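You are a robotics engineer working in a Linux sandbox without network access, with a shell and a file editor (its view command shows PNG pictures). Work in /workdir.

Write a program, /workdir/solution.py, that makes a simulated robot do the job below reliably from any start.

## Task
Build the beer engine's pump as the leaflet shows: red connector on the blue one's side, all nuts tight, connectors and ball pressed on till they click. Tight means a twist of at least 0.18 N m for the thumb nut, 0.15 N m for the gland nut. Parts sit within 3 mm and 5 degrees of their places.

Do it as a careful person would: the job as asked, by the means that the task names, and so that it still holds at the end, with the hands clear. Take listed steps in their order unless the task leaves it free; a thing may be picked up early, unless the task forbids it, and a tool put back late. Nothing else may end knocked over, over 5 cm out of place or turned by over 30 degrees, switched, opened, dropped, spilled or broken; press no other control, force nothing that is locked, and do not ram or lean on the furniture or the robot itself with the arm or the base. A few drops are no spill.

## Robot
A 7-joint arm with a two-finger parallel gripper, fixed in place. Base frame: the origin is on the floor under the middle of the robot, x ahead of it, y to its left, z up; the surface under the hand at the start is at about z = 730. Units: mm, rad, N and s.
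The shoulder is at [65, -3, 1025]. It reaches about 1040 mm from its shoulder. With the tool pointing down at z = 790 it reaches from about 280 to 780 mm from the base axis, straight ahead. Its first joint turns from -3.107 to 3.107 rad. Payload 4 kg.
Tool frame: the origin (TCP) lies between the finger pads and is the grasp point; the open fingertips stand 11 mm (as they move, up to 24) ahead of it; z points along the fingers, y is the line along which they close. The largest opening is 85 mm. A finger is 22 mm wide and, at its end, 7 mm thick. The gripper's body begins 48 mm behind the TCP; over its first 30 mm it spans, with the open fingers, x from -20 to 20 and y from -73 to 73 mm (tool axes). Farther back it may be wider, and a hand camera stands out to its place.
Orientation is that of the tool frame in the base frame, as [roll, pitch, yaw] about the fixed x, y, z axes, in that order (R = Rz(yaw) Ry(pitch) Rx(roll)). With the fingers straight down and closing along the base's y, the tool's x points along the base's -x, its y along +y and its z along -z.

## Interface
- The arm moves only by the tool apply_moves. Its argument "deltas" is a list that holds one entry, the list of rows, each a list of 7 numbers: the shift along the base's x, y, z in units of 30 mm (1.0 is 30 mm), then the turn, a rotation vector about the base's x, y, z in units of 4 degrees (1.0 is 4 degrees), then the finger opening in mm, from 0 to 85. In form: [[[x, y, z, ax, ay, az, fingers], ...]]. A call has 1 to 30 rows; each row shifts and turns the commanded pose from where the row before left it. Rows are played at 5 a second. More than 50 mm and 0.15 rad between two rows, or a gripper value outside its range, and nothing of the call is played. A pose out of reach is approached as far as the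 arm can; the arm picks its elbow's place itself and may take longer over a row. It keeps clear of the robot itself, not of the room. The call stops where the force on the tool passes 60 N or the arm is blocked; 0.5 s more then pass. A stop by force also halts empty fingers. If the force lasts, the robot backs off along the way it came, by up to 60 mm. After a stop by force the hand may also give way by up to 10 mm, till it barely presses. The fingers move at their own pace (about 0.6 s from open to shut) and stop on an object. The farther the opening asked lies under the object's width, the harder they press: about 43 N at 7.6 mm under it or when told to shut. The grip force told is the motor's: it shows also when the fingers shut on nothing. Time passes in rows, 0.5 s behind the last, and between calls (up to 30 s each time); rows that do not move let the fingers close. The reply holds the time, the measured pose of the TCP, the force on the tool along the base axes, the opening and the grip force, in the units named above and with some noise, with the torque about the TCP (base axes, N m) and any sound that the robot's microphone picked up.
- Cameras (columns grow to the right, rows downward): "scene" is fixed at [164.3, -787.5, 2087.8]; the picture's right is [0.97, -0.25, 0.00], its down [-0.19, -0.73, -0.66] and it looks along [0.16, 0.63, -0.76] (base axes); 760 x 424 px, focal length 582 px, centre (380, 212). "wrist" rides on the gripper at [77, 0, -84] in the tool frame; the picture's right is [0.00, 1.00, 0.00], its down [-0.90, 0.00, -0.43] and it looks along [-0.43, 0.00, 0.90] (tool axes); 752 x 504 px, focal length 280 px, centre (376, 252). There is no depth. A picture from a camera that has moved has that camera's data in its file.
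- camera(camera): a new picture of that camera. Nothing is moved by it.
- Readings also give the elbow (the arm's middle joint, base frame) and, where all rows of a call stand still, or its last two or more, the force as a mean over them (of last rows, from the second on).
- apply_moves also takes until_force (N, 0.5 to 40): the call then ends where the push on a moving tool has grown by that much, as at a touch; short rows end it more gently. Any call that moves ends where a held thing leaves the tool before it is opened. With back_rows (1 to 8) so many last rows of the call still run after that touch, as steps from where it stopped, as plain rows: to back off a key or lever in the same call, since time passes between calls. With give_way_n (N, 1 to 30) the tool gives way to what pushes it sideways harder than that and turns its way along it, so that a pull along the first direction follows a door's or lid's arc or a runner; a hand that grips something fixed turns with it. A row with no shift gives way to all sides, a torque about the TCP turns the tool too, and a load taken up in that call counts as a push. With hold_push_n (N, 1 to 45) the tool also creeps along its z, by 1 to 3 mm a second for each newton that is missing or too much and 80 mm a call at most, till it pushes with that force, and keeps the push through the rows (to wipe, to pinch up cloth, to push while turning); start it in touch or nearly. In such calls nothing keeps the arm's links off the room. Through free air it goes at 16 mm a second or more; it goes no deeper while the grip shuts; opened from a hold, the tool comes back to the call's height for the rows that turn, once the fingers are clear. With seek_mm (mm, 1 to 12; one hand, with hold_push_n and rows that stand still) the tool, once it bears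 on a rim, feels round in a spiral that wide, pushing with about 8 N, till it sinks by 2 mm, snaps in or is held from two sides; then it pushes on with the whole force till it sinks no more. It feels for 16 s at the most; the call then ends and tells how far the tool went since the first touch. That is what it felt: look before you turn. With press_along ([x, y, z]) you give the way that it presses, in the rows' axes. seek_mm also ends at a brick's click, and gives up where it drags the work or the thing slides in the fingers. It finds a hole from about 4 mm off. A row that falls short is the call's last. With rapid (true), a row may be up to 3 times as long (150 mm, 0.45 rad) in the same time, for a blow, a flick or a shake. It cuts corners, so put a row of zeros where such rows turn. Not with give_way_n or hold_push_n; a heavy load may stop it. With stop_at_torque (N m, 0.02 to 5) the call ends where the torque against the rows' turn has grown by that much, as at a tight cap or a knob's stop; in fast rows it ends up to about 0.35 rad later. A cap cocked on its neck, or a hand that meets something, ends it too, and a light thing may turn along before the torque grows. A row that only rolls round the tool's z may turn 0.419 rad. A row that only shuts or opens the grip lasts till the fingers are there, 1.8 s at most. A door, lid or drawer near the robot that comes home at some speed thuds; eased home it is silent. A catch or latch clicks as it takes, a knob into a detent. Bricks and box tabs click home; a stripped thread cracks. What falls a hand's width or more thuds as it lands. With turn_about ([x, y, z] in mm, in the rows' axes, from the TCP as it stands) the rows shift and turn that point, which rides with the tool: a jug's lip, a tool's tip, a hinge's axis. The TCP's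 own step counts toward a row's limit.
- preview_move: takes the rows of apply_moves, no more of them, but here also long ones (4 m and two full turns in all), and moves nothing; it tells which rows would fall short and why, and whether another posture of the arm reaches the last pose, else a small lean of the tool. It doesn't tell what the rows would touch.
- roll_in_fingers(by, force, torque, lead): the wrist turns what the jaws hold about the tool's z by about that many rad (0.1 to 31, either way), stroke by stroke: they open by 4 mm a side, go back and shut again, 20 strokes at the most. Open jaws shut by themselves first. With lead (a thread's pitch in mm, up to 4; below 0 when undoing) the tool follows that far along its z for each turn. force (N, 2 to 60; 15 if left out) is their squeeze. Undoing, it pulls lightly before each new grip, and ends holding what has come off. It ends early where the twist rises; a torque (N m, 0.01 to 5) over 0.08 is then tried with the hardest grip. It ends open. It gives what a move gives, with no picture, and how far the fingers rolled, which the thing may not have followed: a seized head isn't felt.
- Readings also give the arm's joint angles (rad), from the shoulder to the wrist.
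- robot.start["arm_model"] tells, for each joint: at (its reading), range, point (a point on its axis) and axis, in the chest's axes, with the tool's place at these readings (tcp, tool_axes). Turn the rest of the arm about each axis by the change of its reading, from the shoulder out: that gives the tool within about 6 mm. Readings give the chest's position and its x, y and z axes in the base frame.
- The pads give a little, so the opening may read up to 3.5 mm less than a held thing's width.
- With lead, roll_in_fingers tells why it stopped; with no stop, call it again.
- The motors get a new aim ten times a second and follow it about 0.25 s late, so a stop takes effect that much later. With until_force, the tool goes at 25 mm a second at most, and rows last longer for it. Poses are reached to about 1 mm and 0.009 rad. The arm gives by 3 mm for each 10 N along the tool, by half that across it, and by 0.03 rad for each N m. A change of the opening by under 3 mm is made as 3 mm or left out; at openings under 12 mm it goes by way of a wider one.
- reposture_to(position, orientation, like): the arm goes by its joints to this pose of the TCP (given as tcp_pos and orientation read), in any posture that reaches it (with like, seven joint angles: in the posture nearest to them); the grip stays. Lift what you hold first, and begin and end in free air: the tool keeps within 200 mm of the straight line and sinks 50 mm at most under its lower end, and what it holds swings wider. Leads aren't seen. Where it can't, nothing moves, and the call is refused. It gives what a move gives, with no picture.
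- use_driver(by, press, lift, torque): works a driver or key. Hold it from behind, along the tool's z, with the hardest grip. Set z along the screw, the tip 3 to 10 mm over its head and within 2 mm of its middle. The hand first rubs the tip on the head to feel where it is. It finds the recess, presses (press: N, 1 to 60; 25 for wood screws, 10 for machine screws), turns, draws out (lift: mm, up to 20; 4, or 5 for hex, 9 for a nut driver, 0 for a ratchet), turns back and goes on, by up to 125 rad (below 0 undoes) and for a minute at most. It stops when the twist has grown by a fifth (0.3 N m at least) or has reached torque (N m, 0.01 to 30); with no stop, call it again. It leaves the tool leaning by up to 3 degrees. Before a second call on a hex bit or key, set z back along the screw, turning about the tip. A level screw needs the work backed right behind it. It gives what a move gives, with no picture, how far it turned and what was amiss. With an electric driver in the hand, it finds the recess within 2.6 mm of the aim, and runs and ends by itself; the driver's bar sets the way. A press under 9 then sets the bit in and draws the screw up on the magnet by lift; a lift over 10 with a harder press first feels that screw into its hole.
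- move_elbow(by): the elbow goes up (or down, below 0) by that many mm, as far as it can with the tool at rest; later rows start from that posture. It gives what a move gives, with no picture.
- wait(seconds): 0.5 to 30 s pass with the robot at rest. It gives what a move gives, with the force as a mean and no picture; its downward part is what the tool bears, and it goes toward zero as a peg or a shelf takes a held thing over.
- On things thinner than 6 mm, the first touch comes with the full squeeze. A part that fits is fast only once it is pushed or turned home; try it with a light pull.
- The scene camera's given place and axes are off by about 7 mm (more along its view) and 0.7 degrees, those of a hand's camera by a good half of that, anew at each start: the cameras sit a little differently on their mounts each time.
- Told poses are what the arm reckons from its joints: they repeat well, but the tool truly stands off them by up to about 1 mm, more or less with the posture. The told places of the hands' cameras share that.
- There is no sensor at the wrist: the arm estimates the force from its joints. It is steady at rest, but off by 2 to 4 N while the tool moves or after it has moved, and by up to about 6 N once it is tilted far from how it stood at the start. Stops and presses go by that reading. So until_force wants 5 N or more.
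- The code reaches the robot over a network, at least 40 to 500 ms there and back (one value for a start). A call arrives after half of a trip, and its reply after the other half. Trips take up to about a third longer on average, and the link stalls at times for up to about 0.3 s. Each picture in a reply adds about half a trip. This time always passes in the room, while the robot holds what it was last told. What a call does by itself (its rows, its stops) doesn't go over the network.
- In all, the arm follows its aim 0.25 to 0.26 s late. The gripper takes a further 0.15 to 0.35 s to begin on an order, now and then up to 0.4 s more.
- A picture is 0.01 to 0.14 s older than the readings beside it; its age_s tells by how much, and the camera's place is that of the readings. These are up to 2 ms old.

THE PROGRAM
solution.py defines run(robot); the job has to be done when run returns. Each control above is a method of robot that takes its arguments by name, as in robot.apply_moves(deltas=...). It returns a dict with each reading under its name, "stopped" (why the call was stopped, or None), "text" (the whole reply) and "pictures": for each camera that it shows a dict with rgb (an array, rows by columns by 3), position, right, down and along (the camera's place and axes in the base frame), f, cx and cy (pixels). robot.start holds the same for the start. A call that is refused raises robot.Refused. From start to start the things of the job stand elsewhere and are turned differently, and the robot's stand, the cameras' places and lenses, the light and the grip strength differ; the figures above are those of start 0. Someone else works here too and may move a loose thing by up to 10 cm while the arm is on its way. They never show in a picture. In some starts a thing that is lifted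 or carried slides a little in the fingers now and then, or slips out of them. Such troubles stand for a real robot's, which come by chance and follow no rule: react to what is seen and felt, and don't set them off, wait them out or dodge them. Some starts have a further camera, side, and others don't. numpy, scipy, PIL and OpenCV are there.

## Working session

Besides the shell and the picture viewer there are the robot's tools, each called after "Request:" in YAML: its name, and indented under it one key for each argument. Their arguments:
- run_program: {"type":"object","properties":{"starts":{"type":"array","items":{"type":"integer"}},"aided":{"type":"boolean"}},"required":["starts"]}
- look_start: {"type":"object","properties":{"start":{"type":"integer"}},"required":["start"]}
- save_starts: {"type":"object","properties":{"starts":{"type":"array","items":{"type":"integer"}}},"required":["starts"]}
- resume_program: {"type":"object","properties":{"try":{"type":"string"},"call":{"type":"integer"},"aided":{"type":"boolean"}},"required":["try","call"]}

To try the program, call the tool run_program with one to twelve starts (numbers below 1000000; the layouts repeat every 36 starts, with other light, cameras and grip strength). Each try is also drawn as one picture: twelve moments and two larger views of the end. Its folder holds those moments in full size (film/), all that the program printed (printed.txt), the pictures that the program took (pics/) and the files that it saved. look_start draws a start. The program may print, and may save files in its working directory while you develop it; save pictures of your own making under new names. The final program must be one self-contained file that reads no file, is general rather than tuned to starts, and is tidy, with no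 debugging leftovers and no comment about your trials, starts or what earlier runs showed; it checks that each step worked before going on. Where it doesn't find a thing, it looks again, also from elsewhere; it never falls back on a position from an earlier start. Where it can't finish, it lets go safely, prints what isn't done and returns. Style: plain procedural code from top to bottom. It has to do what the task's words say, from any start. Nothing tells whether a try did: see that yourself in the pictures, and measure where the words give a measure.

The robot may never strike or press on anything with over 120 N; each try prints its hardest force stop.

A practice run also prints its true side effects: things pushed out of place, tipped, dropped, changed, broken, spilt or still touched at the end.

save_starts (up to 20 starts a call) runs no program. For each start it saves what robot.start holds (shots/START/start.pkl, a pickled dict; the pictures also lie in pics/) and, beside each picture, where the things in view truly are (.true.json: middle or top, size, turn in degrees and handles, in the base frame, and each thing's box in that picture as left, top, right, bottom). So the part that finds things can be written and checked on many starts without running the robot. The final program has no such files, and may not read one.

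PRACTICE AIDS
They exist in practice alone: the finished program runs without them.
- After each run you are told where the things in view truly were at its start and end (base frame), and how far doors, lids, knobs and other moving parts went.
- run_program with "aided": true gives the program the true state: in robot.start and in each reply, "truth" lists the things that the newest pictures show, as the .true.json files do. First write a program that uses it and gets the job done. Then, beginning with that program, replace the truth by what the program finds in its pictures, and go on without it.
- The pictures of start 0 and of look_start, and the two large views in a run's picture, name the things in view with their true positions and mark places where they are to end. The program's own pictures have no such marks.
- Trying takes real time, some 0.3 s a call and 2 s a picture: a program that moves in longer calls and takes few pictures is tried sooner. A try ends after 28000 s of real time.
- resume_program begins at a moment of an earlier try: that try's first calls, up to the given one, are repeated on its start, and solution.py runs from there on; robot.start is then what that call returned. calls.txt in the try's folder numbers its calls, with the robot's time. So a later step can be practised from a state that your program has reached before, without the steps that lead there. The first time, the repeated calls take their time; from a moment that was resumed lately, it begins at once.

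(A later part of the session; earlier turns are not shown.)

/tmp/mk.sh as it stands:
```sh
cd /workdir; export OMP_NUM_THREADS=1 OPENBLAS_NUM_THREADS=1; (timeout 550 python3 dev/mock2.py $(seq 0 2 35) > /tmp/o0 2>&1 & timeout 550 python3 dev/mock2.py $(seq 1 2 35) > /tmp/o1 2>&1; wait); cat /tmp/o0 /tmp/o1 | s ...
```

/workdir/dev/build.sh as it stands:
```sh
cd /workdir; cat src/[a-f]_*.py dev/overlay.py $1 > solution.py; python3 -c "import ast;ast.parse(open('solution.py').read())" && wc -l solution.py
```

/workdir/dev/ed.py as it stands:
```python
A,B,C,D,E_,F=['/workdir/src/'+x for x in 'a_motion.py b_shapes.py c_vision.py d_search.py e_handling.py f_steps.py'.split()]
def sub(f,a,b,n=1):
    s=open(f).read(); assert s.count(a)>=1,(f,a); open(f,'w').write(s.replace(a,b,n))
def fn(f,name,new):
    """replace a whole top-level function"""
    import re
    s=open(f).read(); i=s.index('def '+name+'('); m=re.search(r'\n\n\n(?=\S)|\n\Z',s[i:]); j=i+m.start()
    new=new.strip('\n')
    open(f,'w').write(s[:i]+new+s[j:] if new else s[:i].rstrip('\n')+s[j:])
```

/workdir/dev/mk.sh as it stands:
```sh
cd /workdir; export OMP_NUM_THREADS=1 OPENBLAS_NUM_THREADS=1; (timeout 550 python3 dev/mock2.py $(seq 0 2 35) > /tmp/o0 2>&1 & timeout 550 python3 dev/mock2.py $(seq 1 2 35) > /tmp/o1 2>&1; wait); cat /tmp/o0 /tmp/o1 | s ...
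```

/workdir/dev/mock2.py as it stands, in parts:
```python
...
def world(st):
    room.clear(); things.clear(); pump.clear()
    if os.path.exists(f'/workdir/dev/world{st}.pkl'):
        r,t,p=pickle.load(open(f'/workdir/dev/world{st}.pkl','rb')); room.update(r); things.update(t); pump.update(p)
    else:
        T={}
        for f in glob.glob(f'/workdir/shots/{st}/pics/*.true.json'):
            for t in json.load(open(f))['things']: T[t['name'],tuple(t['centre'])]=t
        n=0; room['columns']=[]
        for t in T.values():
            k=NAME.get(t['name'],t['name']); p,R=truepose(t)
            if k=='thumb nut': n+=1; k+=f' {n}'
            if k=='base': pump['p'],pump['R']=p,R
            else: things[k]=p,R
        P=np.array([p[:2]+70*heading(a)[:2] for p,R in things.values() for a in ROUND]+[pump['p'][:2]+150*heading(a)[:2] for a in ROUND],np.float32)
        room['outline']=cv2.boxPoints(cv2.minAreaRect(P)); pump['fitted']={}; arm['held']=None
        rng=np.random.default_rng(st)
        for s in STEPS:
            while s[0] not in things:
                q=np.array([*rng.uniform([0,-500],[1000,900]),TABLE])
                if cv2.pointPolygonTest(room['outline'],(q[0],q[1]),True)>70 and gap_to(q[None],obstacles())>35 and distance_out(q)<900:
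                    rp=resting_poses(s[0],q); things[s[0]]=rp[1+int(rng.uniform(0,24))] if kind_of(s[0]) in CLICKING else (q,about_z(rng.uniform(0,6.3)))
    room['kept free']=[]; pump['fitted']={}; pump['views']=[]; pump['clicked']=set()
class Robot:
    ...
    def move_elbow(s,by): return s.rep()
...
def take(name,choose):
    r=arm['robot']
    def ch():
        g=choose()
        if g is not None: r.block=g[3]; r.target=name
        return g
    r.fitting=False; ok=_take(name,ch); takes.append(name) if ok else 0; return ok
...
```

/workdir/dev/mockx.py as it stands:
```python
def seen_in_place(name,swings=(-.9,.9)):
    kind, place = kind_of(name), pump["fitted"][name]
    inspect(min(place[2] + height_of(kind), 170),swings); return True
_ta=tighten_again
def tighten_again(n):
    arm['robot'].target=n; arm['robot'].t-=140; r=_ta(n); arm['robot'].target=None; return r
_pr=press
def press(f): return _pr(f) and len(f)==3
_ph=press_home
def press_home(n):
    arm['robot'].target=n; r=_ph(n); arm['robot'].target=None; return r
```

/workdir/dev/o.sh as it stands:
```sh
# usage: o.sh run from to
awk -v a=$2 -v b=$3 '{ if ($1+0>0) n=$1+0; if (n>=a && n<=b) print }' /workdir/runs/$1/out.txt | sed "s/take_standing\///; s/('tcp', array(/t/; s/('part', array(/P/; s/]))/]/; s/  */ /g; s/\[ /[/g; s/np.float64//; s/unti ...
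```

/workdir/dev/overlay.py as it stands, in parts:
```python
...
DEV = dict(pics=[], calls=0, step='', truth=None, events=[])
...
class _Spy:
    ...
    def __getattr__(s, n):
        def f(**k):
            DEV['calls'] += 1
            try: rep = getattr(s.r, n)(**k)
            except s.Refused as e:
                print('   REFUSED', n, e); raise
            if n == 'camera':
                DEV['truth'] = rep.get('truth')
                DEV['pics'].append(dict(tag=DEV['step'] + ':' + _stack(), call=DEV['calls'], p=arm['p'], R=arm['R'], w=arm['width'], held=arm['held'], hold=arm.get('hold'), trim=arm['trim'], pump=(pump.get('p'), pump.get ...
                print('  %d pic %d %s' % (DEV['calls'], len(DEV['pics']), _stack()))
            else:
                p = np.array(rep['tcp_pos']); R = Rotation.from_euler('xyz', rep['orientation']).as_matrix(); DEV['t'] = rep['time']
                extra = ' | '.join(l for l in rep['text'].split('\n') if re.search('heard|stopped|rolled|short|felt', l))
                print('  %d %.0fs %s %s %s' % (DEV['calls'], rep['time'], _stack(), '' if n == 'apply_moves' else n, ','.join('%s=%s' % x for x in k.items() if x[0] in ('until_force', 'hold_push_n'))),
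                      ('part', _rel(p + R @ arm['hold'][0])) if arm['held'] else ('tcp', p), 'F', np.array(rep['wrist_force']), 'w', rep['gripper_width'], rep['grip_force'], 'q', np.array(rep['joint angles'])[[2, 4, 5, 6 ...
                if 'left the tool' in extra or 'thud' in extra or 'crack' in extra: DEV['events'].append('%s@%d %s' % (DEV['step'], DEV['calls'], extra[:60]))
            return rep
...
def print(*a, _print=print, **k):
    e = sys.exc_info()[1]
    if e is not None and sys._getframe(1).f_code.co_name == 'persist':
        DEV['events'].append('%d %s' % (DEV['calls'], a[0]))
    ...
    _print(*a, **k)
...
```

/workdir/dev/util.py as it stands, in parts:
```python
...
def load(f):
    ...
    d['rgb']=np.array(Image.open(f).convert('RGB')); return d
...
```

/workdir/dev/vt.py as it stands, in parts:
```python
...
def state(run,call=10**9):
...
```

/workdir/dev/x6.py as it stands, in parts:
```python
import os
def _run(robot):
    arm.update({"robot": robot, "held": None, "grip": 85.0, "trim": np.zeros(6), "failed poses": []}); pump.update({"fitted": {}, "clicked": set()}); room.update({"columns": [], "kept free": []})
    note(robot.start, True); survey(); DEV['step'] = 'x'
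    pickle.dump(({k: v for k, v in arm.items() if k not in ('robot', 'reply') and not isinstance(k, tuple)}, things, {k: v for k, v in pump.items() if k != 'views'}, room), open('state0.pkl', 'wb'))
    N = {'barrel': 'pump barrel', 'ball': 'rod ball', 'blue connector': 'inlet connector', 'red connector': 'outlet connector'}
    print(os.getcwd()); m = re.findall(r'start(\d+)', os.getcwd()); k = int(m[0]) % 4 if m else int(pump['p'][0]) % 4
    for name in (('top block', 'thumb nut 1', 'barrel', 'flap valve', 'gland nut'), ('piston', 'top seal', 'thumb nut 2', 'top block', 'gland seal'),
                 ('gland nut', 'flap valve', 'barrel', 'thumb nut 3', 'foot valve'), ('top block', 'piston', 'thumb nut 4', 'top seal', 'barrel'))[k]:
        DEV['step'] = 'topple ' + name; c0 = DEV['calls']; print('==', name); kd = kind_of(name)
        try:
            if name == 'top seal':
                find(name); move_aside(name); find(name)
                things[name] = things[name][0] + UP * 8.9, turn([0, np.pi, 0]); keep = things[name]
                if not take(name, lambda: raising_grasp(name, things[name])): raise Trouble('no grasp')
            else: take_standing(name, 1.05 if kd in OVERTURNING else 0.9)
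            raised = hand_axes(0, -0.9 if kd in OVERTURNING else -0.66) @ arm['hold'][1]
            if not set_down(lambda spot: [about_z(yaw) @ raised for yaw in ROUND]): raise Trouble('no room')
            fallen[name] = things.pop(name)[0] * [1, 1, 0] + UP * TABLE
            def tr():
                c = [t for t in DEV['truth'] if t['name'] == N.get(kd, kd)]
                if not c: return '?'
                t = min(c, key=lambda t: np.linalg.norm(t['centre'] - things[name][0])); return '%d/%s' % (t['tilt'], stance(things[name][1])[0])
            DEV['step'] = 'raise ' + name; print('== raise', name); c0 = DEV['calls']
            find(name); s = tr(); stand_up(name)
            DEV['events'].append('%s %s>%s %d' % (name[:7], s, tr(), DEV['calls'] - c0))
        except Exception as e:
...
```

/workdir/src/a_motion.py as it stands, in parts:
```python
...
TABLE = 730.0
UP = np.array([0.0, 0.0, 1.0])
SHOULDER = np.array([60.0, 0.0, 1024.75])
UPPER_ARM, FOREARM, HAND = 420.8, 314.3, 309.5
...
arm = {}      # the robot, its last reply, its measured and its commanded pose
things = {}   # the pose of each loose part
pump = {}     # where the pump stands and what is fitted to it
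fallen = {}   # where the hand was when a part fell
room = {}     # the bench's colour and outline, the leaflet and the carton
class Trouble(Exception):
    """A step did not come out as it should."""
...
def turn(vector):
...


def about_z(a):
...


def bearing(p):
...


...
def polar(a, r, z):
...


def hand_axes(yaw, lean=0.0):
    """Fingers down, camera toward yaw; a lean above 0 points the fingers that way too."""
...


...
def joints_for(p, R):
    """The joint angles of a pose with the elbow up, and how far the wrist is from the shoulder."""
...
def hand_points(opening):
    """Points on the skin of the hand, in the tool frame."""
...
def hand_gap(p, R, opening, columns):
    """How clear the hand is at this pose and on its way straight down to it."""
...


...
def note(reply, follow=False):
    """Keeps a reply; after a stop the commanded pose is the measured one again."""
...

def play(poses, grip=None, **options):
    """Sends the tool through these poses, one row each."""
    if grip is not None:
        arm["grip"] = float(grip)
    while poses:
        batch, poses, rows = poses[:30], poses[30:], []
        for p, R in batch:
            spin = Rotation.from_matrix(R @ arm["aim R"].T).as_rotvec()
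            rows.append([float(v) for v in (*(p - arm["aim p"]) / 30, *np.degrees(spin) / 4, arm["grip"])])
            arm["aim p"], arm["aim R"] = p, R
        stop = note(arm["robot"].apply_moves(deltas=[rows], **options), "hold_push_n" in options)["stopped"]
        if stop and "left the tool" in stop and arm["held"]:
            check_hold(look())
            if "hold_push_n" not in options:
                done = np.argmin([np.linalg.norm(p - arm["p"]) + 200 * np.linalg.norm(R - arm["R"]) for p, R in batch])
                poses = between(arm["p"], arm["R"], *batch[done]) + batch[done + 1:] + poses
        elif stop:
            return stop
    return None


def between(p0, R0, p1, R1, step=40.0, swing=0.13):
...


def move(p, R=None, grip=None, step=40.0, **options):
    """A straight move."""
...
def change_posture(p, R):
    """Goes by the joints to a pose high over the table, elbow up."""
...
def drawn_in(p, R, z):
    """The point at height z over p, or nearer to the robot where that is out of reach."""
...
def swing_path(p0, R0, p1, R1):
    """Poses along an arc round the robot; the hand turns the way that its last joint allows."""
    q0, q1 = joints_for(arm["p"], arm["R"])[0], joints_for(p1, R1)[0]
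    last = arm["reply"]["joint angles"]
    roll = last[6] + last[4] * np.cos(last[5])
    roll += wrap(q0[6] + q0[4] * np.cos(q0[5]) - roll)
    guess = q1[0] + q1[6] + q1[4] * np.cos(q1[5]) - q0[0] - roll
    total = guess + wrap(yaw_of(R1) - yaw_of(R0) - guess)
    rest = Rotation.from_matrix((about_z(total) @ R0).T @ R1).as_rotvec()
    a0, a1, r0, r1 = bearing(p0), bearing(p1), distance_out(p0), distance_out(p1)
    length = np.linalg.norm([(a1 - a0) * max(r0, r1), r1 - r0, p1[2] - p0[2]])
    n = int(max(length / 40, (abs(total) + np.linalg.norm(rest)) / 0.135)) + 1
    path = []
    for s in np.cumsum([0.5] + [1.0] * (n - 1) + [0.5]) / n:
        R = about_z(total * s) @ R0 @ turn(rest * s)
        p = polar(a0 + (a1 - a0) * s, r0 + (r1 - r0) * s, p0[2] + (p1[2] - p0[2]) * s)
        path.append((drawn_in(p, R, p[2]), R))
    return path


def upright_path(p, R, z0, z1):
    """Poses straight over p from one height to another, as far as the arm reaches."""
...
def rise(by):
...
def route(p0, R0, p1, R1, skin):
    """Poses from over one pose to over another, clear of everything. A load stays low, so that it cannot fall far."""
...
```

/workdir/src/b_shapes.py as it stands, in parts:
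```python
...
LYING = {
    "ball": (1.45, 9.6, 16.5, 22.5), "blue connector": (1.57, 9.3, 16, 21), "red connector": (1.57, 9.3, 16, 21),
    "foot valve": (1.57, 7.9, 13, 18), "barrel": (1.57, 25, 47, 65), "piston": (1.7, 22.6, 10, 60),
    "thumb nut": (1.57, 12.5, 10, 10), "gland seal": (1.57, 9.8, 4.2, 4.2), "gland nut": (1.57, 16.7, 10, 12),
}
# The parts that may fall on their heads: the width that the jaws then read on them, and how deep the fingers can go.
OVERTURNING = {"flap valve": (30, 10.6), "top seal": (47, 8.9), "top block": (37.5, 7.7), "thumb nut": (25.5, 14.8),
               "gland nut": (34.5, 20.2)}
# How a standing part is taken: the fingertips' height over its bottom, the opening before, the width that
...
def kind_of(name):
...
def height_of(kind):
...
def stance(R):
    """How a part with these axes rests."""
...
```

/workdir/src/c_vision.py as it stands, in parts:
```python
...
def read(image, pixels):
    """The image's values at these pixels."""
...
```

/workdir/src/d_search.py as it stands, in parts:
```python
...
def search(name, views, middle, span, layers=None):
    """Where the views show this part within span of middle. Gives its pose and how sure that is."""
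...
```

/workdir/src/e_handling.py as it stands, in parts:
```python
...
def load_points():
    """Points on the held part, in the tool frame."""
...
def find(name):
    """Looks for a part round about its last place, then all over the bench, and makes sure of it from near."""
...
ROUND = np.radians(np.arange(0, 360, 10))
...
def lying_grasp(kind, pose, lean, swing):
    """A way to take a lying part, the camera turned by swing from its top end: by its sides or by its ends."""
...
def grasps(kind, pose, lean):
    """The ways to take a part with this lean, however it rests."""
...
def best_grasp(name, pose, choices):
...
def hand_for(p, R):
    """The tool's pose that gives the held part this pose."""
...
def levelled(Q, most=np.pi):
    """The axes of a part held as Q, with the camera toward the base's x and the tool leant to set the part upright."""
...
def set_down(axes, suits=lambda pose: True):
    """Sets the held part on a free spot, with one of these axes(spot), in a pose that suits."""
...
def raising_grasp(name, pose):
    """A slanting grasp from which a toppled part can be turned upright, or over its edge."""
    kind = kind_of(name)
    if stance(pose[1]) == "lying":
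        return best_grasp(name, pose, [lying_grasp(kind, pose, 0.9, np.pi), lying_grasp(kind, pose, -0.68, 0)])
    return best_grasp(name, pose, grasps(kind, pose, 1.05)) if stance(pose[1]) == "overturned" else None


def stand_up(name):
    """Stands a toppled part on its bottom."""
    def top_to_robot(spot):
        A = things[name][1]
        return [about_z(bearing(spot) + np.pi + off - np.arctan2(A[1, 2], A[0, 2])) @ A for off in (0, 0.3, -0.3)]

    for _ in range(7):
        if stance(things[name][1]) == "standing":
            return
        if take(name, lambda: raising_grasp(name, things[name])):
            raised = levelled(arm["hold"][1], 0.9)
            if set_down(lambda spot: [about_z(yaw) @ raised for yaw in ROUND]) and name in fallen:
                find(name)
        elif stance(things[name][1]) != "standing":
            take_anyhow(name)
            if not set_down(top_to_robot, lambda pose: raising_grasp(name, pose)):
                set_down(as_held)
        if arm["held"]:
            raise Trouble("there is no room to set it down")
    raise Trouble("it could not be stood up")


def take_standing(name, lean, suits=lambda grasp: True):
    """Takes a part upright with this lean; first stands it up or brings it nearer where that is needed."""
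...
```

```bash
cd /workdir; awk '/== raise top block/,/== gland seal/' runs/027_start901/out.txt | grep -v "^    \^\|^  File\|^Traceback" | cut -c1-200 | head -70; awk '/== gland nut/,0' runs/027_start900/out.txt | grep -v "^    \^\|^  File\|^Traceback\| pic " | cut -c1-300 | head -22
```

```text
== raise top block
  162 276s find/look_round/look_from/travel   ('tcp', array([628.6, 321.2, 961.8])) F [-0.7  2.   0.7] w 84.8 0.0 q [ 0.14  0.04  1.68 -1.89] 
  163 pic 43 find/look_round/look_from/look
  164 280s find/look_round/look_from/travel   ('tcp', array([594. , 283.6, 961.6])) F [-0.9  1.  -2. ] w 84.8 0.1 q [-0.12  0.21  1.16 -0.79] 
  165 pic 44 find/look_round/look_from/look
  166 283s find/look_round/look_from/travel   ('tcp', array([615.7, 239.6, 961.5])) F [-0.9  0.4 -0.8] w 84.8 0.1 q [-0.52  0.27  1.18  0.49] 
  167 pic 45 find/look_round/look_from/look
  168 287s find/look_round/look_from/travel   ('tcp', array([666.8, 242.9, 962.3])) F [-2.2 -1.9 -0.7] w 84.8 0.1 q [-0.7   0.44  1.72  1.76] 
  169 pic 46 find/look_round/look_from/look
    > search top block [651.97 243.79 763.9 ] [ 0.  0. -1.] 0.87
  170 294s find/look_round/look_from/travel   ('tcp', array([617.6, 280.5, 819.8])) F [0.4 1.  1. ] w 84.8 0.2 q [ 0.13  0.07  1.02 -1.37] 
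  171 pic 47 find/look_round/look_from/look
  172 297s find/look_round/look_from/travel   ('tcp', array([605.2, 223.2, 820. ])) F [-0.9  1.3  1.3] w 84.8 0.0 q [-0.29  0.31  0.74 -0.23] 
  173 pic 48 find/look_round/look_from/look
  174 300s find/look_round/look_from/travel   ('tcp', array([654. , 191.4, 820. ])) F [-1.   0.1 -0.9] w 84.8 0.1 q [-0.69  0.48  1.09  1.05] 
  175 302s find/look_round/look_from/travel move_elbow  ('tcp', array([654.1, 191.4, 820. ])) F [-2.6  1.1 -1.7] w 84.8 0.0 q [-0.27  0.07  1.03  1.29] 
  176 pic 49 find/look_round/look_from/look
    > search top block [651.52 243.49 763.9 ] [ 0.  0. -1.] 0.68
  177 308s stand_up/take/look_from/travel   ('tcp', array([540.3, 201.8, 958.1])) F [-1.2  0.5 -1.4] w 56.0 0.0 q [-1.07 -0.64 -0.97  0.79] 
  178 310s stand_up/take/look_from/travel move_elbow  ('tcp', array([540.7, 202.1, 957.9])) F [-1.5 -0.2 -0.7] w 56.0 0.1 q [-0.47 -0.34 -0.77  0.34] 
  179 311s stand_up/take/look_from/travel   ('tcp', array([540.9, 202.4, 949.8])) F [-1.2 -0.7 -1.6] w 56.0 0.1 q [-0.47 -0.34 -0.81  0.34] 
  180 pic 50 stand_up/take/look_from/look
    > confirm top block True [652.58 242.78 763.9 ] [ 0.  0. -1.] 0.83
  181 313s stand_up/take/travel   ('tcp', array([643.5, 238. , 833.1])) F [-1.   0.  -1.6] w 56.0 0.1 q [-0.37 -0.22 -0.93  0.37] 
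  182 314s stand_up/take/travel   ('tcp', array([644.6, 238.3, 801.2])) F [-1.4  1.4 -1.2] w 56.0 0.0 q [-0.35 -0.18 -1.    0.35] 
  183 pic 51 stand_up/take/look
    > confirm top block True [652.48 243.06 763.9 ] [ 0.  0. -1.] 0.82
    > confirm top block True [652.5  242.97 763.9 ] [ 0.  0. -1.] 0.82
  184 316s stand_up/take  until_force=12 ('tcp', array([643.6, 239. , 781. ])) F [-1.   1.1 -1.4] w 56.0 0.1 q [-0.34 -0.17 -1.04  0.35] 
  185 317s stand_up/take/settle   ('tcp', array([643.5, 238.7, 781. ])) F [-0.6  1.9 -0.8] w 56.0 0.0 q [-0.35 -0.16 -1.05  0.34] 
  186 318s stand_up/take/settle   ('tcp', array([642.2, 239.4, 780.9])) F [-0.8  1.4 -1.1] w 56.0 0.0 q [-0.34 -0.16 -1.06  0.34] 
  187 319s stand_up/take   ('tcp', array([642.5, 239.1, 777.9])) F [-0.4  0.6 -1.2] w 56.0 0.1 q [-0.34 -0.16 -1.07  0.34] 
  188 321s stand_up/take/set_grip   ('tcp', array([642.4, 239.2, 778. ])) F [-0.3  0.8 -1.3] w 41.9 29.1 q [-0.34 -0.16 -1.07  0.34] 
  189 322s stand_up/take/pause wait  ('tcp', array([642.4, 239.2, 778. ])) F [-0.6  0.7 -1.3] w 41.9 28.6 q [-0.34 -0.16 -1.07  0.34] 
  190 323s stand_up/take/set_grip   ('tcp', array([642.4, 239.2, 778. ])) F [-0.5  0.8 -1.3] w 55.0 0.0 q [-0.34 -0.16 -1.07  0.34] 
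  191 324s stand_up/take/rise   ('tcp', array([642.2, 239.4, 818. ])) F [-1.8 -0.1  1.3] w 55.0 0.1 q [-0.37 -0.2  -1.    0.36] 
  192 330s stand_up/take/find/look_round/look_from/travel   ('tcp', array([646.4, 285.7, 995.1])) F [-0.7  1.1  1.3] w 85.1 0.0 q [-0.5  -2.54 -1.85  1.15] 
  193 pic 52 stand_up/take/find/look_round/look_from/look
  194 337s stand_up/take/find/look_round/look_from/travel   ('tcp', array([617.9, 258.7, 996.8])) F [-0.3  0.4  0.7] w 85.1 0.2 q [-0.63 -2.78 -1.29 -2.85] 
  195 338s stand_up/take/find/look_round/look_from/travel   ('tcp', array([615.8, 255.6, 996. ])) F [-1.8  1.4  1.5] w 85.1 0.1 q [-0.15 -3.07 -1.21 -3.05] out of reach, approached as far as the arm c
  196 346s stand_up/take/find/look_round/look_from/travel   ('tcp', array([609.5, 252.6, 995.4])) F [0.1 0.6 0.4] w 85.1 0.1 q [-0.99 -2.24 -1.86  0.62] 
  197 349s stand_up/take/find/look_round/look_from/travel   ('tcp', array([606.7, 251.2, 995.4])) F [ 0.   0.6 -0.1] w 85.1 0.1 q [-1.28 -2.07 -1.58  1.9 ] 
  198 352s stand_up/take/find/look_round/look_from/travel move_elbow  ('tcp', array([606.9, 251.4, 995.5])) F [ 0.5  1.3 -0.8] w 85.1 0.1 q [-0.38 -2.76 -1.28  2.24] 
  199 pic 53 stand_up/take/find/look_round/look_from/look
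  200 357s stand_up/take/find/look_round/look_from/travel   ('tcp', array([623.9, 205. , 994.1])) F [-0.9  0.4  1.6] w 85.1 0.0 q [-2.24 -1.41 -2.05  3.06] 
  201 358s stand_up/take/find/look_round/look_from/travel   ('tcp', array([624. , 205.1, 994.7])) F [-1.   0.4  1.8] w 85.1 0.0 q [-2.23 -1.41 -2.05  3.06] out of reach, approached as far as the arm c
  202 359s stand_up/take/find/look_round/look_from/travel/rise   ('tcp', array([ 623.2,  205.4, 1006.3])) F [-1.2 -0.6 -0.6] w 85.1 0.1 q [-2.22 -1.44 -2.05  3.06] out of reach, approached as far as t
  203 373s stand_up/take/find/look_round/look_from/travel/change_posture reposture_to  ('tcp', array([ 628.4,  205.9, 1070.4])) F [-2.4  1.4  0.8] w 85.1 0.0 q [-0.03 -0.1   1.46  0.7 ] 
  204 374s stand_up/take/find/look_round/look_from/travel   ('tcp', array([628.5, 205.6, 996.2])) F [-1.1 -0.6  0.6] w 85.1 0.0 q [-0.04 -0.1   1.24  0.72] 
  205 pic 54 stand_up/take/find/look_round/look_from/look
  206 377s stand_up/take/find/look_round/look_from/travel   ('tcp', array([678.7, 206.5, 997.4])) F [-0.3 -0.3  1.5] w 85.1 0.1 q [-0.26  0.06  1.83  1.86] 
  207 pic 55 stand_up/take/find/look_round/look_from/look
    > search top block [651.4  243.07 763.9 ] [ 0.  0. -1.] 0.7
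  208 384s stand_up/take/find/look_round/look_from/travel   ('tcp', array([616.4, 279.7, 819.1])) F [2.4 1.1 0.6] w 85.1 0.1 q [ 0.55 -0.31  1.04 -1.14] 
  209 pic 56 stand_up/take/find/look_round/look_from/look
  210 387s stand_up/take/find/look_round/look_from/travel   ('tcp', array([604.9, 223.7, 819.9])) F [-2.1  0.3 -1. ] w 85.1 0.0 q [ 0.11 -0.12  0.69  0.1 ] 
  211 pic 57 stand_up/take/find/look_round/look_from/look
  212 390s stand_up/take/find/look_round/look_from/travel   ('tcp', array([652.8, 191.8, 819.8])) F [-1.5  1.3 -0.3] w 85.1 0.0 q [-0.33  0.11  1.02  1.28] 
  213 pic 58 stand_up/take/find/look_round/look_from/look
    > search top block [651.84 243.12 763.9 ] [ 0.  0. -1.] 0.7
  214 396s stand_up/take/look_from/travel   ('tcp', array([540. , 202.3, 956.7])) F [ 0.6  1.2 -0.1] w 55.0 0.1 q [-1.04 -0.59 -0.99  0.76] 
  215 398s stand_up/take/look_from/travel move_elbow  ('tcp', array([540. , 202.6, 956.8])) F [-1.1  0.9 -0.4] w 55.0 0.1 q [-0.38 -0.27 -0.8   0.26] 
  216 399s stand_up/take/look_from/travel   ('tcp', array([540.5, 202.9, 949.3])) F [-0.9  0.4 -0.5] w 55.0 0.0 q [-0.38 -0.27 -0.83  0.26] 
  217 pic 59 stand_up/take/look_from/look
    > confirm top block True [652.78 242.45 763.9 ] [ 0.  0. -1.] 0.84
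  218 402s stand_up/take/travel   ('tcp', array([643.3, 238.9, 832.4])) F [-2.1 -0.5  0.5] w 55.0 0.2 q [-0.29 -0.17 -0.95  0.28] 
  219 403s stand_up/take/travel   ('tcp', array([643.5, 239.1, 800.6])) F [-1.1 -0.1 -0.9] w 55.0 0.0 q [-0.28 -0.14 -1.02  0.27] 
  220 pic 60 stand_up/take/look
    > confirm top block True [652.29 242.73 763.9 ] [ 0.  0. -1.] 0.79
    > confirm top block True [652.45 242.65 763.9 ] [ 0.  0. -1.] 0.8
== gland nut
  276 583s take_standing/take/look_from/travel   ('tcp', array([115.5, 638.2, 921.9])) F [-0.1 -2.4  1.8] w 52.9 0.1 q [ 0.66 -2.92  0.65  2.56] out of reach, approached as far as the arm can: row 2 (row 2: the arm would meet the robot's body; short by 11.0 mm and 0.0 rad)
  277 584s take_standing/take/look_from/travel   ('tcp', array([115.3, 637. , 922.4])) F [ 0.3 -2.6  2. ] w 52.9 0.0 q [ 0.67 -2.92  0.65  2.57] out of reach, approached as far as the arm can: row 1 (row 1: the arm would meet the robot's body; short by 26.0 mm and 0.035 rad)
  278 591s take_standing/take/look_from/travel   ('tcp', array([ 447.7,  -67.5, 1112.6])) F [1.3 3.  3.6] w 52.9 0.1 q [ 1.04 -1.02  0.59  1.73] 
    > confirm gland nut True [566.46 -24.45 730.  ] [0. 0. 1.] 0.83
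  280 596s take_standing/take/travel   ('tcp', array([550.3, -30. , 922. ])) F [1.  2.2 4.9] w 52.9 0.1 q [ 2.95 -2.2   0.88  3.06] 
  281 597s take_standing/take/travel   ('tcp', array([551.2, -30.3, 905.7])) F [2.2 2.2 4.6] w 52.9 0.0 q [ 3.05 -2.2   0.94  3.07] out of reach, approached as far as the arm can: row 1 (row 1: joint 3, 7 at its end (1 is at the shoulder); short by 11.0 mm and 0.017 rad)
    > confirm gland nut True [566.15 -25.67 730.  ] [0. 0. 1.] 0.82
    > confirm gland nut True [566.17 -25.48 730.  ] [0. 0. 1.] 0.78
  283 599s take_standing/take  until_force=12 ('tcp', array([551.9, -32.2, 899.7])) F [1.5 2.3 4. ] w 52.9 0.0 q [ 3.05 -2.18  0.94  3.07] out of reach, approached as far as the arm can: row 2 (row 2: joint 3, 7 at its end (1 is at the shoulder); short by 11.0 mm and 0.017 rad)
    else: take_standing(name, 1.05 if kd in OVERTURNING else 0.9)
          ~~~~~~~~~~~~~^^^^^^^^^^^^^^^^^^^^^^^^^^^^^^^^^^^^^^^^^^
    if take(name, lambda: grasp_at(things[name])):
       ~~~~^^^^^^^^^^^^^^^^^^^^^^^^^^^^^^^^^^^^^^
    settle(p + UP * 3, R)
    ~~~~~~^^^^^^^^^^^^^^^
    raise Trouble("the hand did not reach its place")
<run_path>.Trouble: the hand did not reach its place
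  284 600s free_hand/rise   ('tcp', array([551.9, -32.1, 929.4])) F [1.1 1.9 3. ] w 52.9 0.0 q [ 2.9  -2.15  0.81  2.99] 
```

```bash
cd /workdir; for r in runs/026_start* runs/021_start* runs/027_start915; do python3 - $r <<'EOF'
import re,sys
import numpy as np
step='';big={};oor=[]
for l in open(sys.argv[1]+'/out.txt'):
    if l.startswith('=='): step=l[3:].strip()
    m=re.search(r' q \[([^\]]*)\]',l)
    if m:
        q=[float(x) for x in m.group(1).split()]
        if abs(q[1])>1.6: big.setdefault(step,[]).append((l.split()[0],q[1],'L' if "'part'" in l else ''))
        if 'out of reach' in l: oor.append(l.split()[0]+':'+re.search(r'\(row \d+: ([^(;]*)',l).group(1)[:22])
print(sys.argv[1][5:],{k:(v[0][0],len(v),max(abs(x[1]) for x in v),sum(x[2]=='L' for x in v)) for k,v in big.items()},oor[:8])
EOF
done; grep -h "stand_up/take/pause" runs/027_start900/out.txt runs/027_start915/out.txt runs/027_start901/out.txt | cut -c1-150
```

```text
026_start184 {} []
026_start185 {} []
026_start187 {} []
026_start190 {} []
026_start191 {} []
026_start192 {} []
026_start194 {'blue connector 461': ('465', 10, 2.0, 1)} []
026_start195 {} []
026_start199 {} []
026_start205 {} []
026_start207 {} []
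026_start214 {} []
021_start144 {'red connector 502': ('522', 19, 3.04, 1)} []
021_start145 {} []
021_start146 {} []
021_start147 {} []
021_start150 {} []
021_start152 {} []
021_start153 {'ball 581': ('614', 38, 3.06, 15)} ['54:joint 1 at its end ', '55:joint 1 at its end ', '56:joint 1 at its end ', '215:joint 1 at its end ', '216:joint 1 at its end ', '217:joint 1 at its end ', '621:joint 5, 7 at its end ']
021_start157 {} []
021_start166 {} []
021_start174 {'blue connector 542': ('545', 7, 2.69, 1), 'red connector 588': ('621', 33, 3.06, 12)} ['628:joint 5, 7 at its end ', '656:joint 6, 7 at its end ', '657:joint 6, 7 at its end ', '658:joint 6, 7 at its end ']
027_start915 {} []
  94 206s stand_up/take/pause wait  ('tcp', array([665.4, 248.9, 778.7])) F [1.5 0.6 3.3] w 40.7 39.1 q [-0.21 -0.13 -0.98  0.21] 
  182 392s stand_up/take/pause wait  ('tcp', array([259.3, 563.8, 765.4])) F [-3.2 -2.6  0.7] w 50.3 38.4 q [-0.2  -0.36  1.53 -0.9 ] 
  108 192s stand_up/take/pause wait  ('tcp', array([ 574. , -224.8,  778.5])) F [-2.   1.2 -0.3] w 41.2 36.7 q [-0.18  0.06 -1.25  0.2 ] 
  174 321s stand_up/take/pause wait  ('tcp', array([498. , 468.9, 758.4])) F [-1.7  0.5  1.1] w 9.6 36.4 q [-0.05  0.74  1.28  1.01] 
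  322 581s stand_up/take/pause wait  ('tcp', array([581.7, 313.7, 765.3])) F [0.3 1.3 2.1] w 50.4 36.2 q [-0.2  -0.34  1.62 -0.9 ] 
  189 322s stand_up/take/pause wait  ('tcp', array([642.4, 239.2, 778. ])) F [-0.6  0.7 -1.3] w 41.9 28.6 q [-0.34 -0.16 -1.07  0.34] 
  227 411s stand_up/take/pause wait  ('tcp', array([643.1, 239. , 778.3])) F [-0.7  1.3 -2.1] w 41.9 28.7 q [-0.27 -0.13 -1.06  0.27] 
  263 500s stand_up/take/pause wait  ('tcp', array([642.5, 239.8, 778.4])) F [-0.4 -0.5 -0.1] w 41.9 29.2 q [-0.23 -0.13 -1.06  0.23] 
  301 587s stand_up/take/pause wait  ('tcp', array([642.9, 239.5, 778.2])) F [ 0.6  0.6 -0.1] w 41.9 28.5 q [-0.26 -0.14 -1.05  0.27] 
  337 670s stand_up/take/pause wait  ('tcp', array([643.8, 239.6, 778. ])) F [ 0.1 -0.4 -0.6] w 41.9 29.2 q [-0.22 -0.13 -1.05  0.22] 
  373 756s stand_up/take/pause wait  ('tcp', array([644.2, 239.3, 778. ])) F [-1.9  2.   3. ] w 41.9 28.9 q [-0.13 -0.1  -1.05  0.14] 
  438 866s stand_up/take/pause wait  ('tcp', array([335. , 516.7, 756.7])) F [ 1.  -0.3  3.1] w 17.3 4.8 q [-0.13 -0.37  1.62 -0.79] 
```

```bash
cd /workdir; cat > /tmp/e2.py <<'EOF'
exec(open('/workdir/dev/ed.py').read())
sub(B,'''OVERTURNING = {"flap valve": (30, 10.6), "top seal": (47, 8.9), "top block": (37.5, 7.7), "thumb nut": (25.5, 14.8),
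               "gland nut": (34.5, 20.2)}''','''OVERTURNING = {"flap valve": (30, 10.6), "top block": (41.5, 7.7), "thumb nut": (25.5, 14.8), "gland nut": (34.5, 20.2)}''')
sub(A,'''def play(poses, grip=None, **options):''','''def nearest_of(poses):
    """Which of these poses the tool is nearest to."""
    return int(np.argmin([np.linalg.norm(p - arm["p"]) + 200 * np.linalg.norm(R - arm["R"]) for p, R in poses]))


def play(poses, grip=None, **options):''')
sub(A,'''                done = np.argmin([np.linalg.norm(p - arm["p"]) + 200 * np.linalg.norm(R - arm["R"]) for p, R in batch])
''','''                done = nearest_of(batch)
''')
sub(A,'''    n = int(max(length / 40, (abs''','''    n = int(max(length / (26 if arm["held"] else 40), (abs''')
fn(A,'travel','''
def twisted():
    """Whether the arm has wandered into a posture in which it soon meets the end of a joint."""
    q = arm["reply"]["joint angles"]
    return abs(q[2]) > 1.7 or abs(q[4]) > 2.0


def untwist(z, goals):
    """Rises to z and goes by the joints to a plain posture, if possible over one of the goals."""
    rise(max(z - arm["aim p"][2], 1))
    arm["aim p"], arm["aim R"] = arm["p"], arm["R"]
    a = np.clip(bearing(arm["p"]), -0.8, 1.6)
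    plain = [(polar(b, r, z), hand_axes(b, lean)) for b in (a, a - 0.4, a + 0.4) for r, lean in ((450, 0.3), (600, 0.7), (720, 1.1))]
    for p, R in goals + plain:
        if arm["p"][2] < z - 90 or change_posture(drawn_in(p, R, z), R):
            break


def travel(p, R, grip=None):
    """Up, across and down to the pose."""
    skin = hand_points(min(max(arm["width"], arm["grip"] if grip is None else grip), 85))[::3]
    skin, trail = np.vstack([skin, load_points()]), []
    for attempt in range(4):
        if attempt > 1 or twisted() and (attempt or not arm["held"]):
            for pose in trail[:-7:-1]:
                move(*pose)
            untwist(TABLE + 330 + skin[:, 2].max(), [(p, R)] * (attempt == 3))
            trail = []
        p0, R0 = arm["aim p"], arm["aim R"]
        (start, _), *path = route(p0, R0, p, R, skin)
        end = path[-1][0]
        poses = upright_path(p0, R0, p0[2], start[2]) if start[2] > p0[2] + 0.1 else []
        for pose in path:
            poses += between(*(poses[-1] if poses else (p0, R0)), *pose, 49, 0.148)
        if play(poses, grip) and np.linalg.norm(arm["force"]) > 25:
            raise Trouble("the arm met something on its way")
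        if np.linalg.norm(arm["p"] - end) < 3.5 and np.linalg.norm(arm["R"] - R) < 0.03:
            break
        trail += poses[:nearest_of(poses)]
        arm["aim p"], arm["aim R"] = arm["p"], arm["R"]
    else:
        arm["failed poses"].append((p, R))
        raise Trouble("the arm did not get to a pose")
    sag = SHOULDER[2] + UPPER_ARM * np.cos(joints_for(end, R)[0][1]) - arm["reply"]["elbow"][2]
    if sag > 25:
        note(arm["robot"].move_elbow(by=float(min(sag, 400))))
    if end[2] > p[2] + 0.1 and play(upright_path(p, R, end[2], p[2])):
        raise Trouble("the hand was stopped on its way down")
''')
sub(E_,'''grasps(kind, pose, 1.05))''','''grasps(kind, pose, 1.08))''')
sub(E_,'''            raised = levelled(arm["hold"][1], 0.9)
''','''            in_two_stages = stance(things[name][1]) == "overturned" and kind_of(name) in LYING
            raised = levelled(arm["hold"][1], 0.49 if in_two_stages else 0.8)
''')
EOF
python3 /tmp/e2.py; cat > dev/t32.py <<'EOF'
from vt import *
state('027_start900'); arm['held']=None; pump['fitted']={}; room['kept free']=[]
for name in ('flap valve','thumb nut 1','gland nut','top block'):
    kind=kind_of(name); pose=(np.array([560.,-150,730+height_of(kind)]),turn([0,np.pi,0]))
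    for lean in (1.0,1.05,1.08,1.12):
        R=hand_axes(0,lean); g=grasps(kind,pose,lean)[0]; t,Q=(pose[0]-g[0])@g[1],g[1].T@pose[1]
        arm['held']=name; arm['hold']=t,Q; out=[]
        skin=hand_points(g[3]); load=np.vstack([load_points(), skin[skin[:, 2] > 0] + [0, 0, 0.5]])
        for most in (.49,.75,.8,.85):
            A=levelled(Q,most); p,R=hand_for(np.array([500.,0,730]),A); p=p+UP*(TABLE-(load@R[2]).min()-p[2])
            out.append((round(hand_gap(p,R,g[2],[]),1),round((load_points()@R[2]).min()+p[2]-730,1),round(np.degrees(np.arccos(A[2,2])))))
        print(name,lean,round(hand_gap(*g[:3],[]),1),out); arm['held']=None
EOF
cd dev; python3 t32.py | sed 's/np.float64//g; s/np.float32//g'
```

```text
flap valve 1.0 18.0 [((38.1), (0.0), 95), ((17.0), (0.3), 80), ((10.0), (0.7), 77), ((3.0), (1.2), 74)]
flap valve 1.05 15.2 [((38.1), (0.0), 92), ((17.0), (0.4), 77), ((10.0), (0.8), 74), ((3.0), (1.3), 71)]
flap valve 1.08 11.7 [((38.1), (0.0), 90), ((17.0), (0.5), 75), ((10.0), (1.0), 72), ((3.0), (1.4), 69)]
flap valve 1.12 7.1 [((38.0), (0.0), 88), ((17.0), (0.6), 73), ((10.0), (1.1), 70), ((3.0), (1.7), 67)]
thumb nut 1 1.0 17.8 [((35.6), (2.7), 95), ((17.2), (6.0), 80), ((10.2), (6.4), 77), ((3.2), (6.8), 74)]
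thumb nut 1 1.05 15.3 [((35.6), (3.4), 92), ((17.2), (6.2), 77), ((10.2), (6.6), 74), ((3.2), (7.1), 71)]
thumb nut 1 1.08 11.9 [((35.6), (3.8), 90), ((17.2), (6.4), 75), ((10.2), (6.8), 72), ((3.2), (7.2), 69)]
thumb nut 1 1.12 7.3 [((35.6), (4.0), 88), ((17.2), (6.6), 73), ((10.2), (7.1), 70), ((3.2), (7.5), 67)]
gland nut 1.0 18.2 [((36.3), (0.1), 95), ((16.7), (1.5), 80), ((9.7), (1.4), 77), ((2.8), (1.4), 74)]
gland nut 1.05 15.0 [((36.3), (1.0), 92), ((16.7), (1.5), 77), ((9.7), (1.5), 74), ((2.8), (1.4), 71)]
gland nut 1.08 11.5 [((36.3), (1.5), 90), ((16.7), (1.5), 75), ((9.7), (1.5), 72), ((2.8), (1.5), 69)]
gland nut 1.12 6.9 [((36.3), (1.6), 88), ((16.7), (1.7), 73), ((9.7), (1.7), 70), ((2.8), (1.7), 67)]
top block 1.0 40.0 [(40.0, (0.0), 95), (40.0, (0.0), 80), (40.0, (0.0), 77), ((31.7), (0.0), 74)]
top block 1.05 40.0 [(40.0, (0.0), 92), (40.0, (0.0), 77), ((39.1), (0.0), 74), ((30.6), (0.0), 71)]
top block 1.08 37.3 [(40.0, (0.0), 90), (40.0, (0.0), 75), ((38.4), (0.0), 72), ((29.9), (0.0), 69)]
top block 1.12 32.8 [(40.0, (0.0), 88), (40.0, (0.0), 73), ((37.5), (0.0), 70), ((28.9), (0.0), 67)]
```

```bash
cd /workdir; python3 - <<'EOF'
s=open('dev/x6.py').read()
i=s.index("    for name in (('top block'"); j=s.index("        DEV['step'] = 'topple ")
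s=s[:i]+"""    for name in (('thumb nut 1', 'flap valve', 'gland nut'), ('piston', 'top block', 'thumb nut 2'),
                 ('flap valve', 'barrel', 'thumb nut 3', 'foot valve'), ('thumb nut 4', 'flap valve', 'gland nut'))[k]:
"""+s[j:]
i=s.index("            if name == 'top seal':"); j=s.index("            fallen[name] = things.pop")
s=s[:i]+"""            over = kd in ('top block', 'flap valve')
            take_standing(name, 1.08 if over else 0.9)
            raised = hand_axes(0, -0.82 if over else -0.66) @ arm['hold'][1]
            if not set_down(lambda spot: [about_z(yaw) @ raised for yaw in ROUND]): raise Trouble('no room')
            if 'nut' in kd:
                fallen[name] = things[name][0] * [1, 1, 0] + UP * TABLE; find(name)
                if stance(things[name][1]) == 'lying' and take(name, lambda: best_grasp(name, things[name], [lying_grasp(kd, things[name], 0.9, 0), lying_grasp(kd, things[name], -0.68, np.pi)])):
                    Q = arm['hold'][1]; raised = hand_axes(0, np.arctan2(-Q[0, 2], Q[2, 2])) @ Q
                    if not set_down(lambda spot: [about_z(yaw) @ raised for yaw in ROUND]): raise Trouble('no room')
"""+s[j:]
open('dev/x6.py','w').write(s)
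EOF
sed -i "s/'q', np.array(rep\['joint angles'\])\[\[2, 4, 5, 6\]\]/'q', np.array(rep['joint angles'])[[2, 4, 5, 6]], np.array(rep['joint angles'])[:2]/" dev/overlay.py
bash dev/build.sh dev/x6.py; bash dev/mk.sh 0
```

```text
1826 solution.py
20
```

```bash
cd /workdir; cat /tmp/o0 /tmp/o1 | grep -v "fitted 16" | grep -v "is built" | grep -v '!flip\|!gap' | cut -c1-200 | head -30; tail -3 /tmp/o0 /tmp/o1 | cut -c1-200; cat dev/mock2.py
```

```text
blue connector: the hand has no room at the pump
blue connector: the hand has no room at the pump
blue connector: the hand has no room at the pump
blue connector: the hand has no room at the pump
blue connector: the hand has no room at the pump
blue connector: the hand has no room at the pump
Not done: blue connector, red connector, ball
0 robot 1365 s, pics 111, calls 353, cpu 11, fitted 13 extra: {'gland seal': 1, 'blue connector': 6}
blue connector: the hand has no room at the pump
blue connector: the hand has no room at the pump
blue connector: the hand has no room at the pump
blue connector: the hand has no room at the pump
blue connector: the hand has no room at the pump
blue connector: the hand has no room at the pump
Not done: blue connector, red connector, ball
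10 robot 1349 s, pics 108, calls 340, cpu 8, fitted 13 extra: {'blue connector': 6}
blue connector: the hand has no room at the pump
blue connector: the hand has no room at the pump
blue connector: the hand has no room at the pump
blue connector: the hand has no room at the pump
blue connector: the hand has no room at the pump
blue connector: the hand has no room at the pump
Not done: blue connector, red connector, ball
12 robot 1406 s, pics 114, calls 372, cpu 11, fitted 13 extra: {'blue connector': 6, 'piston': 1, 'bottom seal': 1}
blue connector: the hand has no room at the pump
blue connector: the hand has no room at the pump
blue connector: the hand has no room at the pump
blue connector: the hand has no room at the pump
blue connector: the hand has no room at the pump
blue connector: the hand has no room at the pump
"""Kinematic stand-in with faked vision."""
exec(open('/workdir/dev/vt.py').read())
import traceback
G=globals()
def world(st):
    room.clear(); things.clear(); pump.clear()
    if os.path.exists(f'/workdir/dev/world{st}.pkl'):
        r,t,p=pickle.load(open(f'/workdir/dev/world{st}.pkl','rb')); room.update(r); things.update(t); pump.update(p)
    else:
        T={}
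        for f in glob.glob(f'/workdir/shots/{st}/pics/*.true.json'):
            for t in json.load(open(f))['things']: T[t['name'],tuple(t['centre'])]=t
        n=0; room['columns']=[]
        for t in T.values():
            k=NAME.get(t['name'],t['name']); p,R=truepose(t)
            if k=='thumb nut': n+=1; k+=f' {n}'
            if k=='base': pump['p'],pump['R']=p,R
            else: things[k]=p,R
        P=np.array([p[:2]+70*heading(a)[:2] for p,R in things.values() for a in ROUND]+[pump['p'][:2]+150*heading(a)[:2] for a in ROUND],np.float32)
        room['outline']=cv2.boxPoints(cv2.minAreaRect(P)); pump['fitted']={}; arm['held']=None
        rng=np.random.default_rng(st)
        for s in STEPS:
            while s[0] not in things:
                q=np.array([*rng.uniform([0,-500],[1000,900]),TABLE])
                if cv2.pointPolygonTest(room['outline'],(q[0],q[1]),True)>70 and gap_to(q[None],obstacles())>35 and distance_out(q)<900:
                    rp=resting_poses(s[0],q); things[s[0]]=rp[1+int(rng.uniform(0,24))] if kind_of(s[0]) in CLICKING else (q,about_z(rng.uniform(0,6.3)))
    room['kept free']=[]; pump['fitted']={}; pump['views']=[]; pump['clicked']=set()
class Robot:
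    class Refused(Exception): pass
    def __init__(s,st):
        s.start=pickle.load(open(f'/workdir/shots/{st}/start.pkl','rb')); s.p=np.array(s.start['tcp_pos']); s.R=Rotation.from_euler('xyz',s.start['orientation']).as_matrix(); s.w=85; s.t=0; s.block=0; s.pics=0; s.calls=0; s.q=None; s.target=None
    def rep(s,text=''):
        q,d=joints_for(s.p,s.R); s.calls+=1
        return dict(s.start,time=s.t,tcp_pos=list(s.p),orientation=list(Rotation.from_matrix(s.R).as_euler('xyz')),gripper_width=max(s.w,s.block),**{'joint angles':list(q)},elbow=[0,0,2000],text=text,stopped=None,grip_force=5)
    def apply_moves(s,deltas,**k):
        assert 1<=len(deltas[0])<=30
        for r in deltas[0]:
            assert np.linalg.norm(r[:3])*30<=50 and np.radians(np.linalg.norm(r[3:6])*4)<=.15 and 0<=r[6]<=85,r
            s.p=s.p+np.array(r[:3])*30; s.R=Rotation.from_rotvec(np.radians(r[3:6])*4).as_matrix()@s.R; s.w=r[6]; s.t+=max(.2,np.linalg.norm(r[:3])*30/25*('until_force' in k))
            q,d=joints_for(s.p,s.R)
            if d>FULL_STRETCH+6 or d<255 or abs(q[5])>2.08: say('  !reach %.0f q6 %.2f'%(d,q[5]))
            if s.q is not None and abs(q[6]+q[4]*np.cos(q[5])-s.q[6]-s.q[4]*np.cos(s.q[5]))>1: say('  !flip',s.q,q)
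            s.q=q
            if COLL:
                P=hand_points(max(s.w,s.block))[::2]@s.R.T+s.p; g=gap_to(P,obstacles(s.target),5)
                if g<-0.6 and not s.fitting or P[:,2].min()<TABLE: say('  !gap %.1f z %.1f'%(g,P[:,2].min()-TABLE))
        s.t+=.7; return s.rep('heard' if 'hold_push_n' in k else '')
    def wait(s,seconds): s.t+=seconds; return s.rep()
    def move_elbow(s,by): return s.rep()
    def roll_in_fingers(s,**k): s.t+=150; s.w=max(s.w,s.block)+8; return dict(s.rep('twist'),**{'fingers rolled':0})
    def reposture_to(s,position,orientation,like): say('  reposture'); s.q=None; s.p=np.array(position); s.R=Rotation.from_euler('xyz',orientation).as_matrix(); return s.rep()
last=[None]
def say(*a):
    k=(a[0][:6],cur[0])
    if k!=last[0]: print('   ',cur[0],[f.name for f in traceback.extract_stack()[3:-2] if f.name not in('w','play','move','shift')],*a)
    last[0]=k
cur=[''];COLL=True
def look(): arm['robot'].pics+=1
def confirm(name,views): return True
def check_hold(view): return (*held_pose(),.9)
def follow_slide(view): pass
def refit_pump(views,slack=4): return 0.0
def sight(kind,spot,views): return np.array(spot,float)
def fit(shape,p,R,*a,**k): return p,R,0.9
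def survey(): world(ST); rise(60); move(polar(.5,450,1090),hand_axes(.5))
_take=take
def take(name,choose):
    r=arm['robot']
    def ch():
        g=choose()
        if g is not None: r.block=g[3]; r.target=name
        return g
    r.fitting=False; ok=_take(name,ch); takes.append(name) if ok else 0; return ok
_let=let_go
def let_go(*a,**k): _let(*a,**k); arm['robot'].block=0; arm['robot'].target=None; arm['robot'].fitting=False
_fp=do_step
def do_step(*s):
    cur[0]=s[0]
    return _fp(*s)
_fi=feel_in
def feel_in(*a): arm['robot'].fitting=True; return _fi(*a)
if os.path.exists('/workdir/dev/mockx.py'): exec(open('/workdir/dev/mockx.py').read())
for ST in map(int,sys.argv[1:]):
    r=Robot(ST); r.fitting=False; t=time.time(); takes=[]; cur[0]=''
    try: run(r)
    except Exception: traceback.print_exc(file=sys.stdout)
    print(ST,'robot %.0f s, pics %d, calls %d, cpu %.0f, fitted %d'%(r.t,r.pics,r.calls,time.time()-t,len(pump['fitted'])),'extra:',{n:takes.count(n)-1 for n in set(takes) if takes.count(n)>1 or n=='base'},flush=True)tail: option used in invalid context -- 3
```

```bash
cd /workdir; cat > /tmp/e3.py <<'EOF'
exec(open('/workdir/dev/ed.py').read())
fn(E_,'levelled','''
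def levelled(Q, least=-np.pi):
    """The axes of a part held as Q, with the camera toward the base's x and the tool leant to set the part upright."""
    return hand_axes(0, max(np.arctan2(Q[0, 2], -Q[2, 2]), least)) @ Q
''')
sub(E_,'''0.49 if in_two_stages else 0.8)''','''-0.49 if in_two_stages else -0.81)''')
EOF
python3 /tmp/e3.py; bash dev/build.sh dev/x6.py; bash dev/mk.sh 0
```

```text
1826 solution.py
36
```

```bash
cd /workdir; python3 - <<'EOF'
s=open('dev/x6.py').read()
s=s.replace("def _run(robot):\n","_full = _run\ndef _run(robot):\n    if int(re.findall(r'start(\\d+)', os.getcwd())[0]) < 900: return _full(robot)\n",1)
open('dev/x6.py','w').write(s)
EOF
bash dev/build.sh dev/x6.py; head -5 dev/x6.py; free -m
```

```text
1828 solution.py
import os
_full = _run
def _run(robot):
    if int(re.findall(r'start(\d+)', os.getcwd())[0]) < 900: return _full(robot)
    arm.update({"robot": robot, "held": None, "grip": 85.0, "trim": np.zeros(6), "failed poses": []}); pump.update({"fitted": {}, "clicked": set()}); room.update({"columns": [], "kept free": []})
               total        used        free      shared  buff/cache   available
Mem:            3984         337        3483          13         400        3647
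Swap:              0           0           0
```

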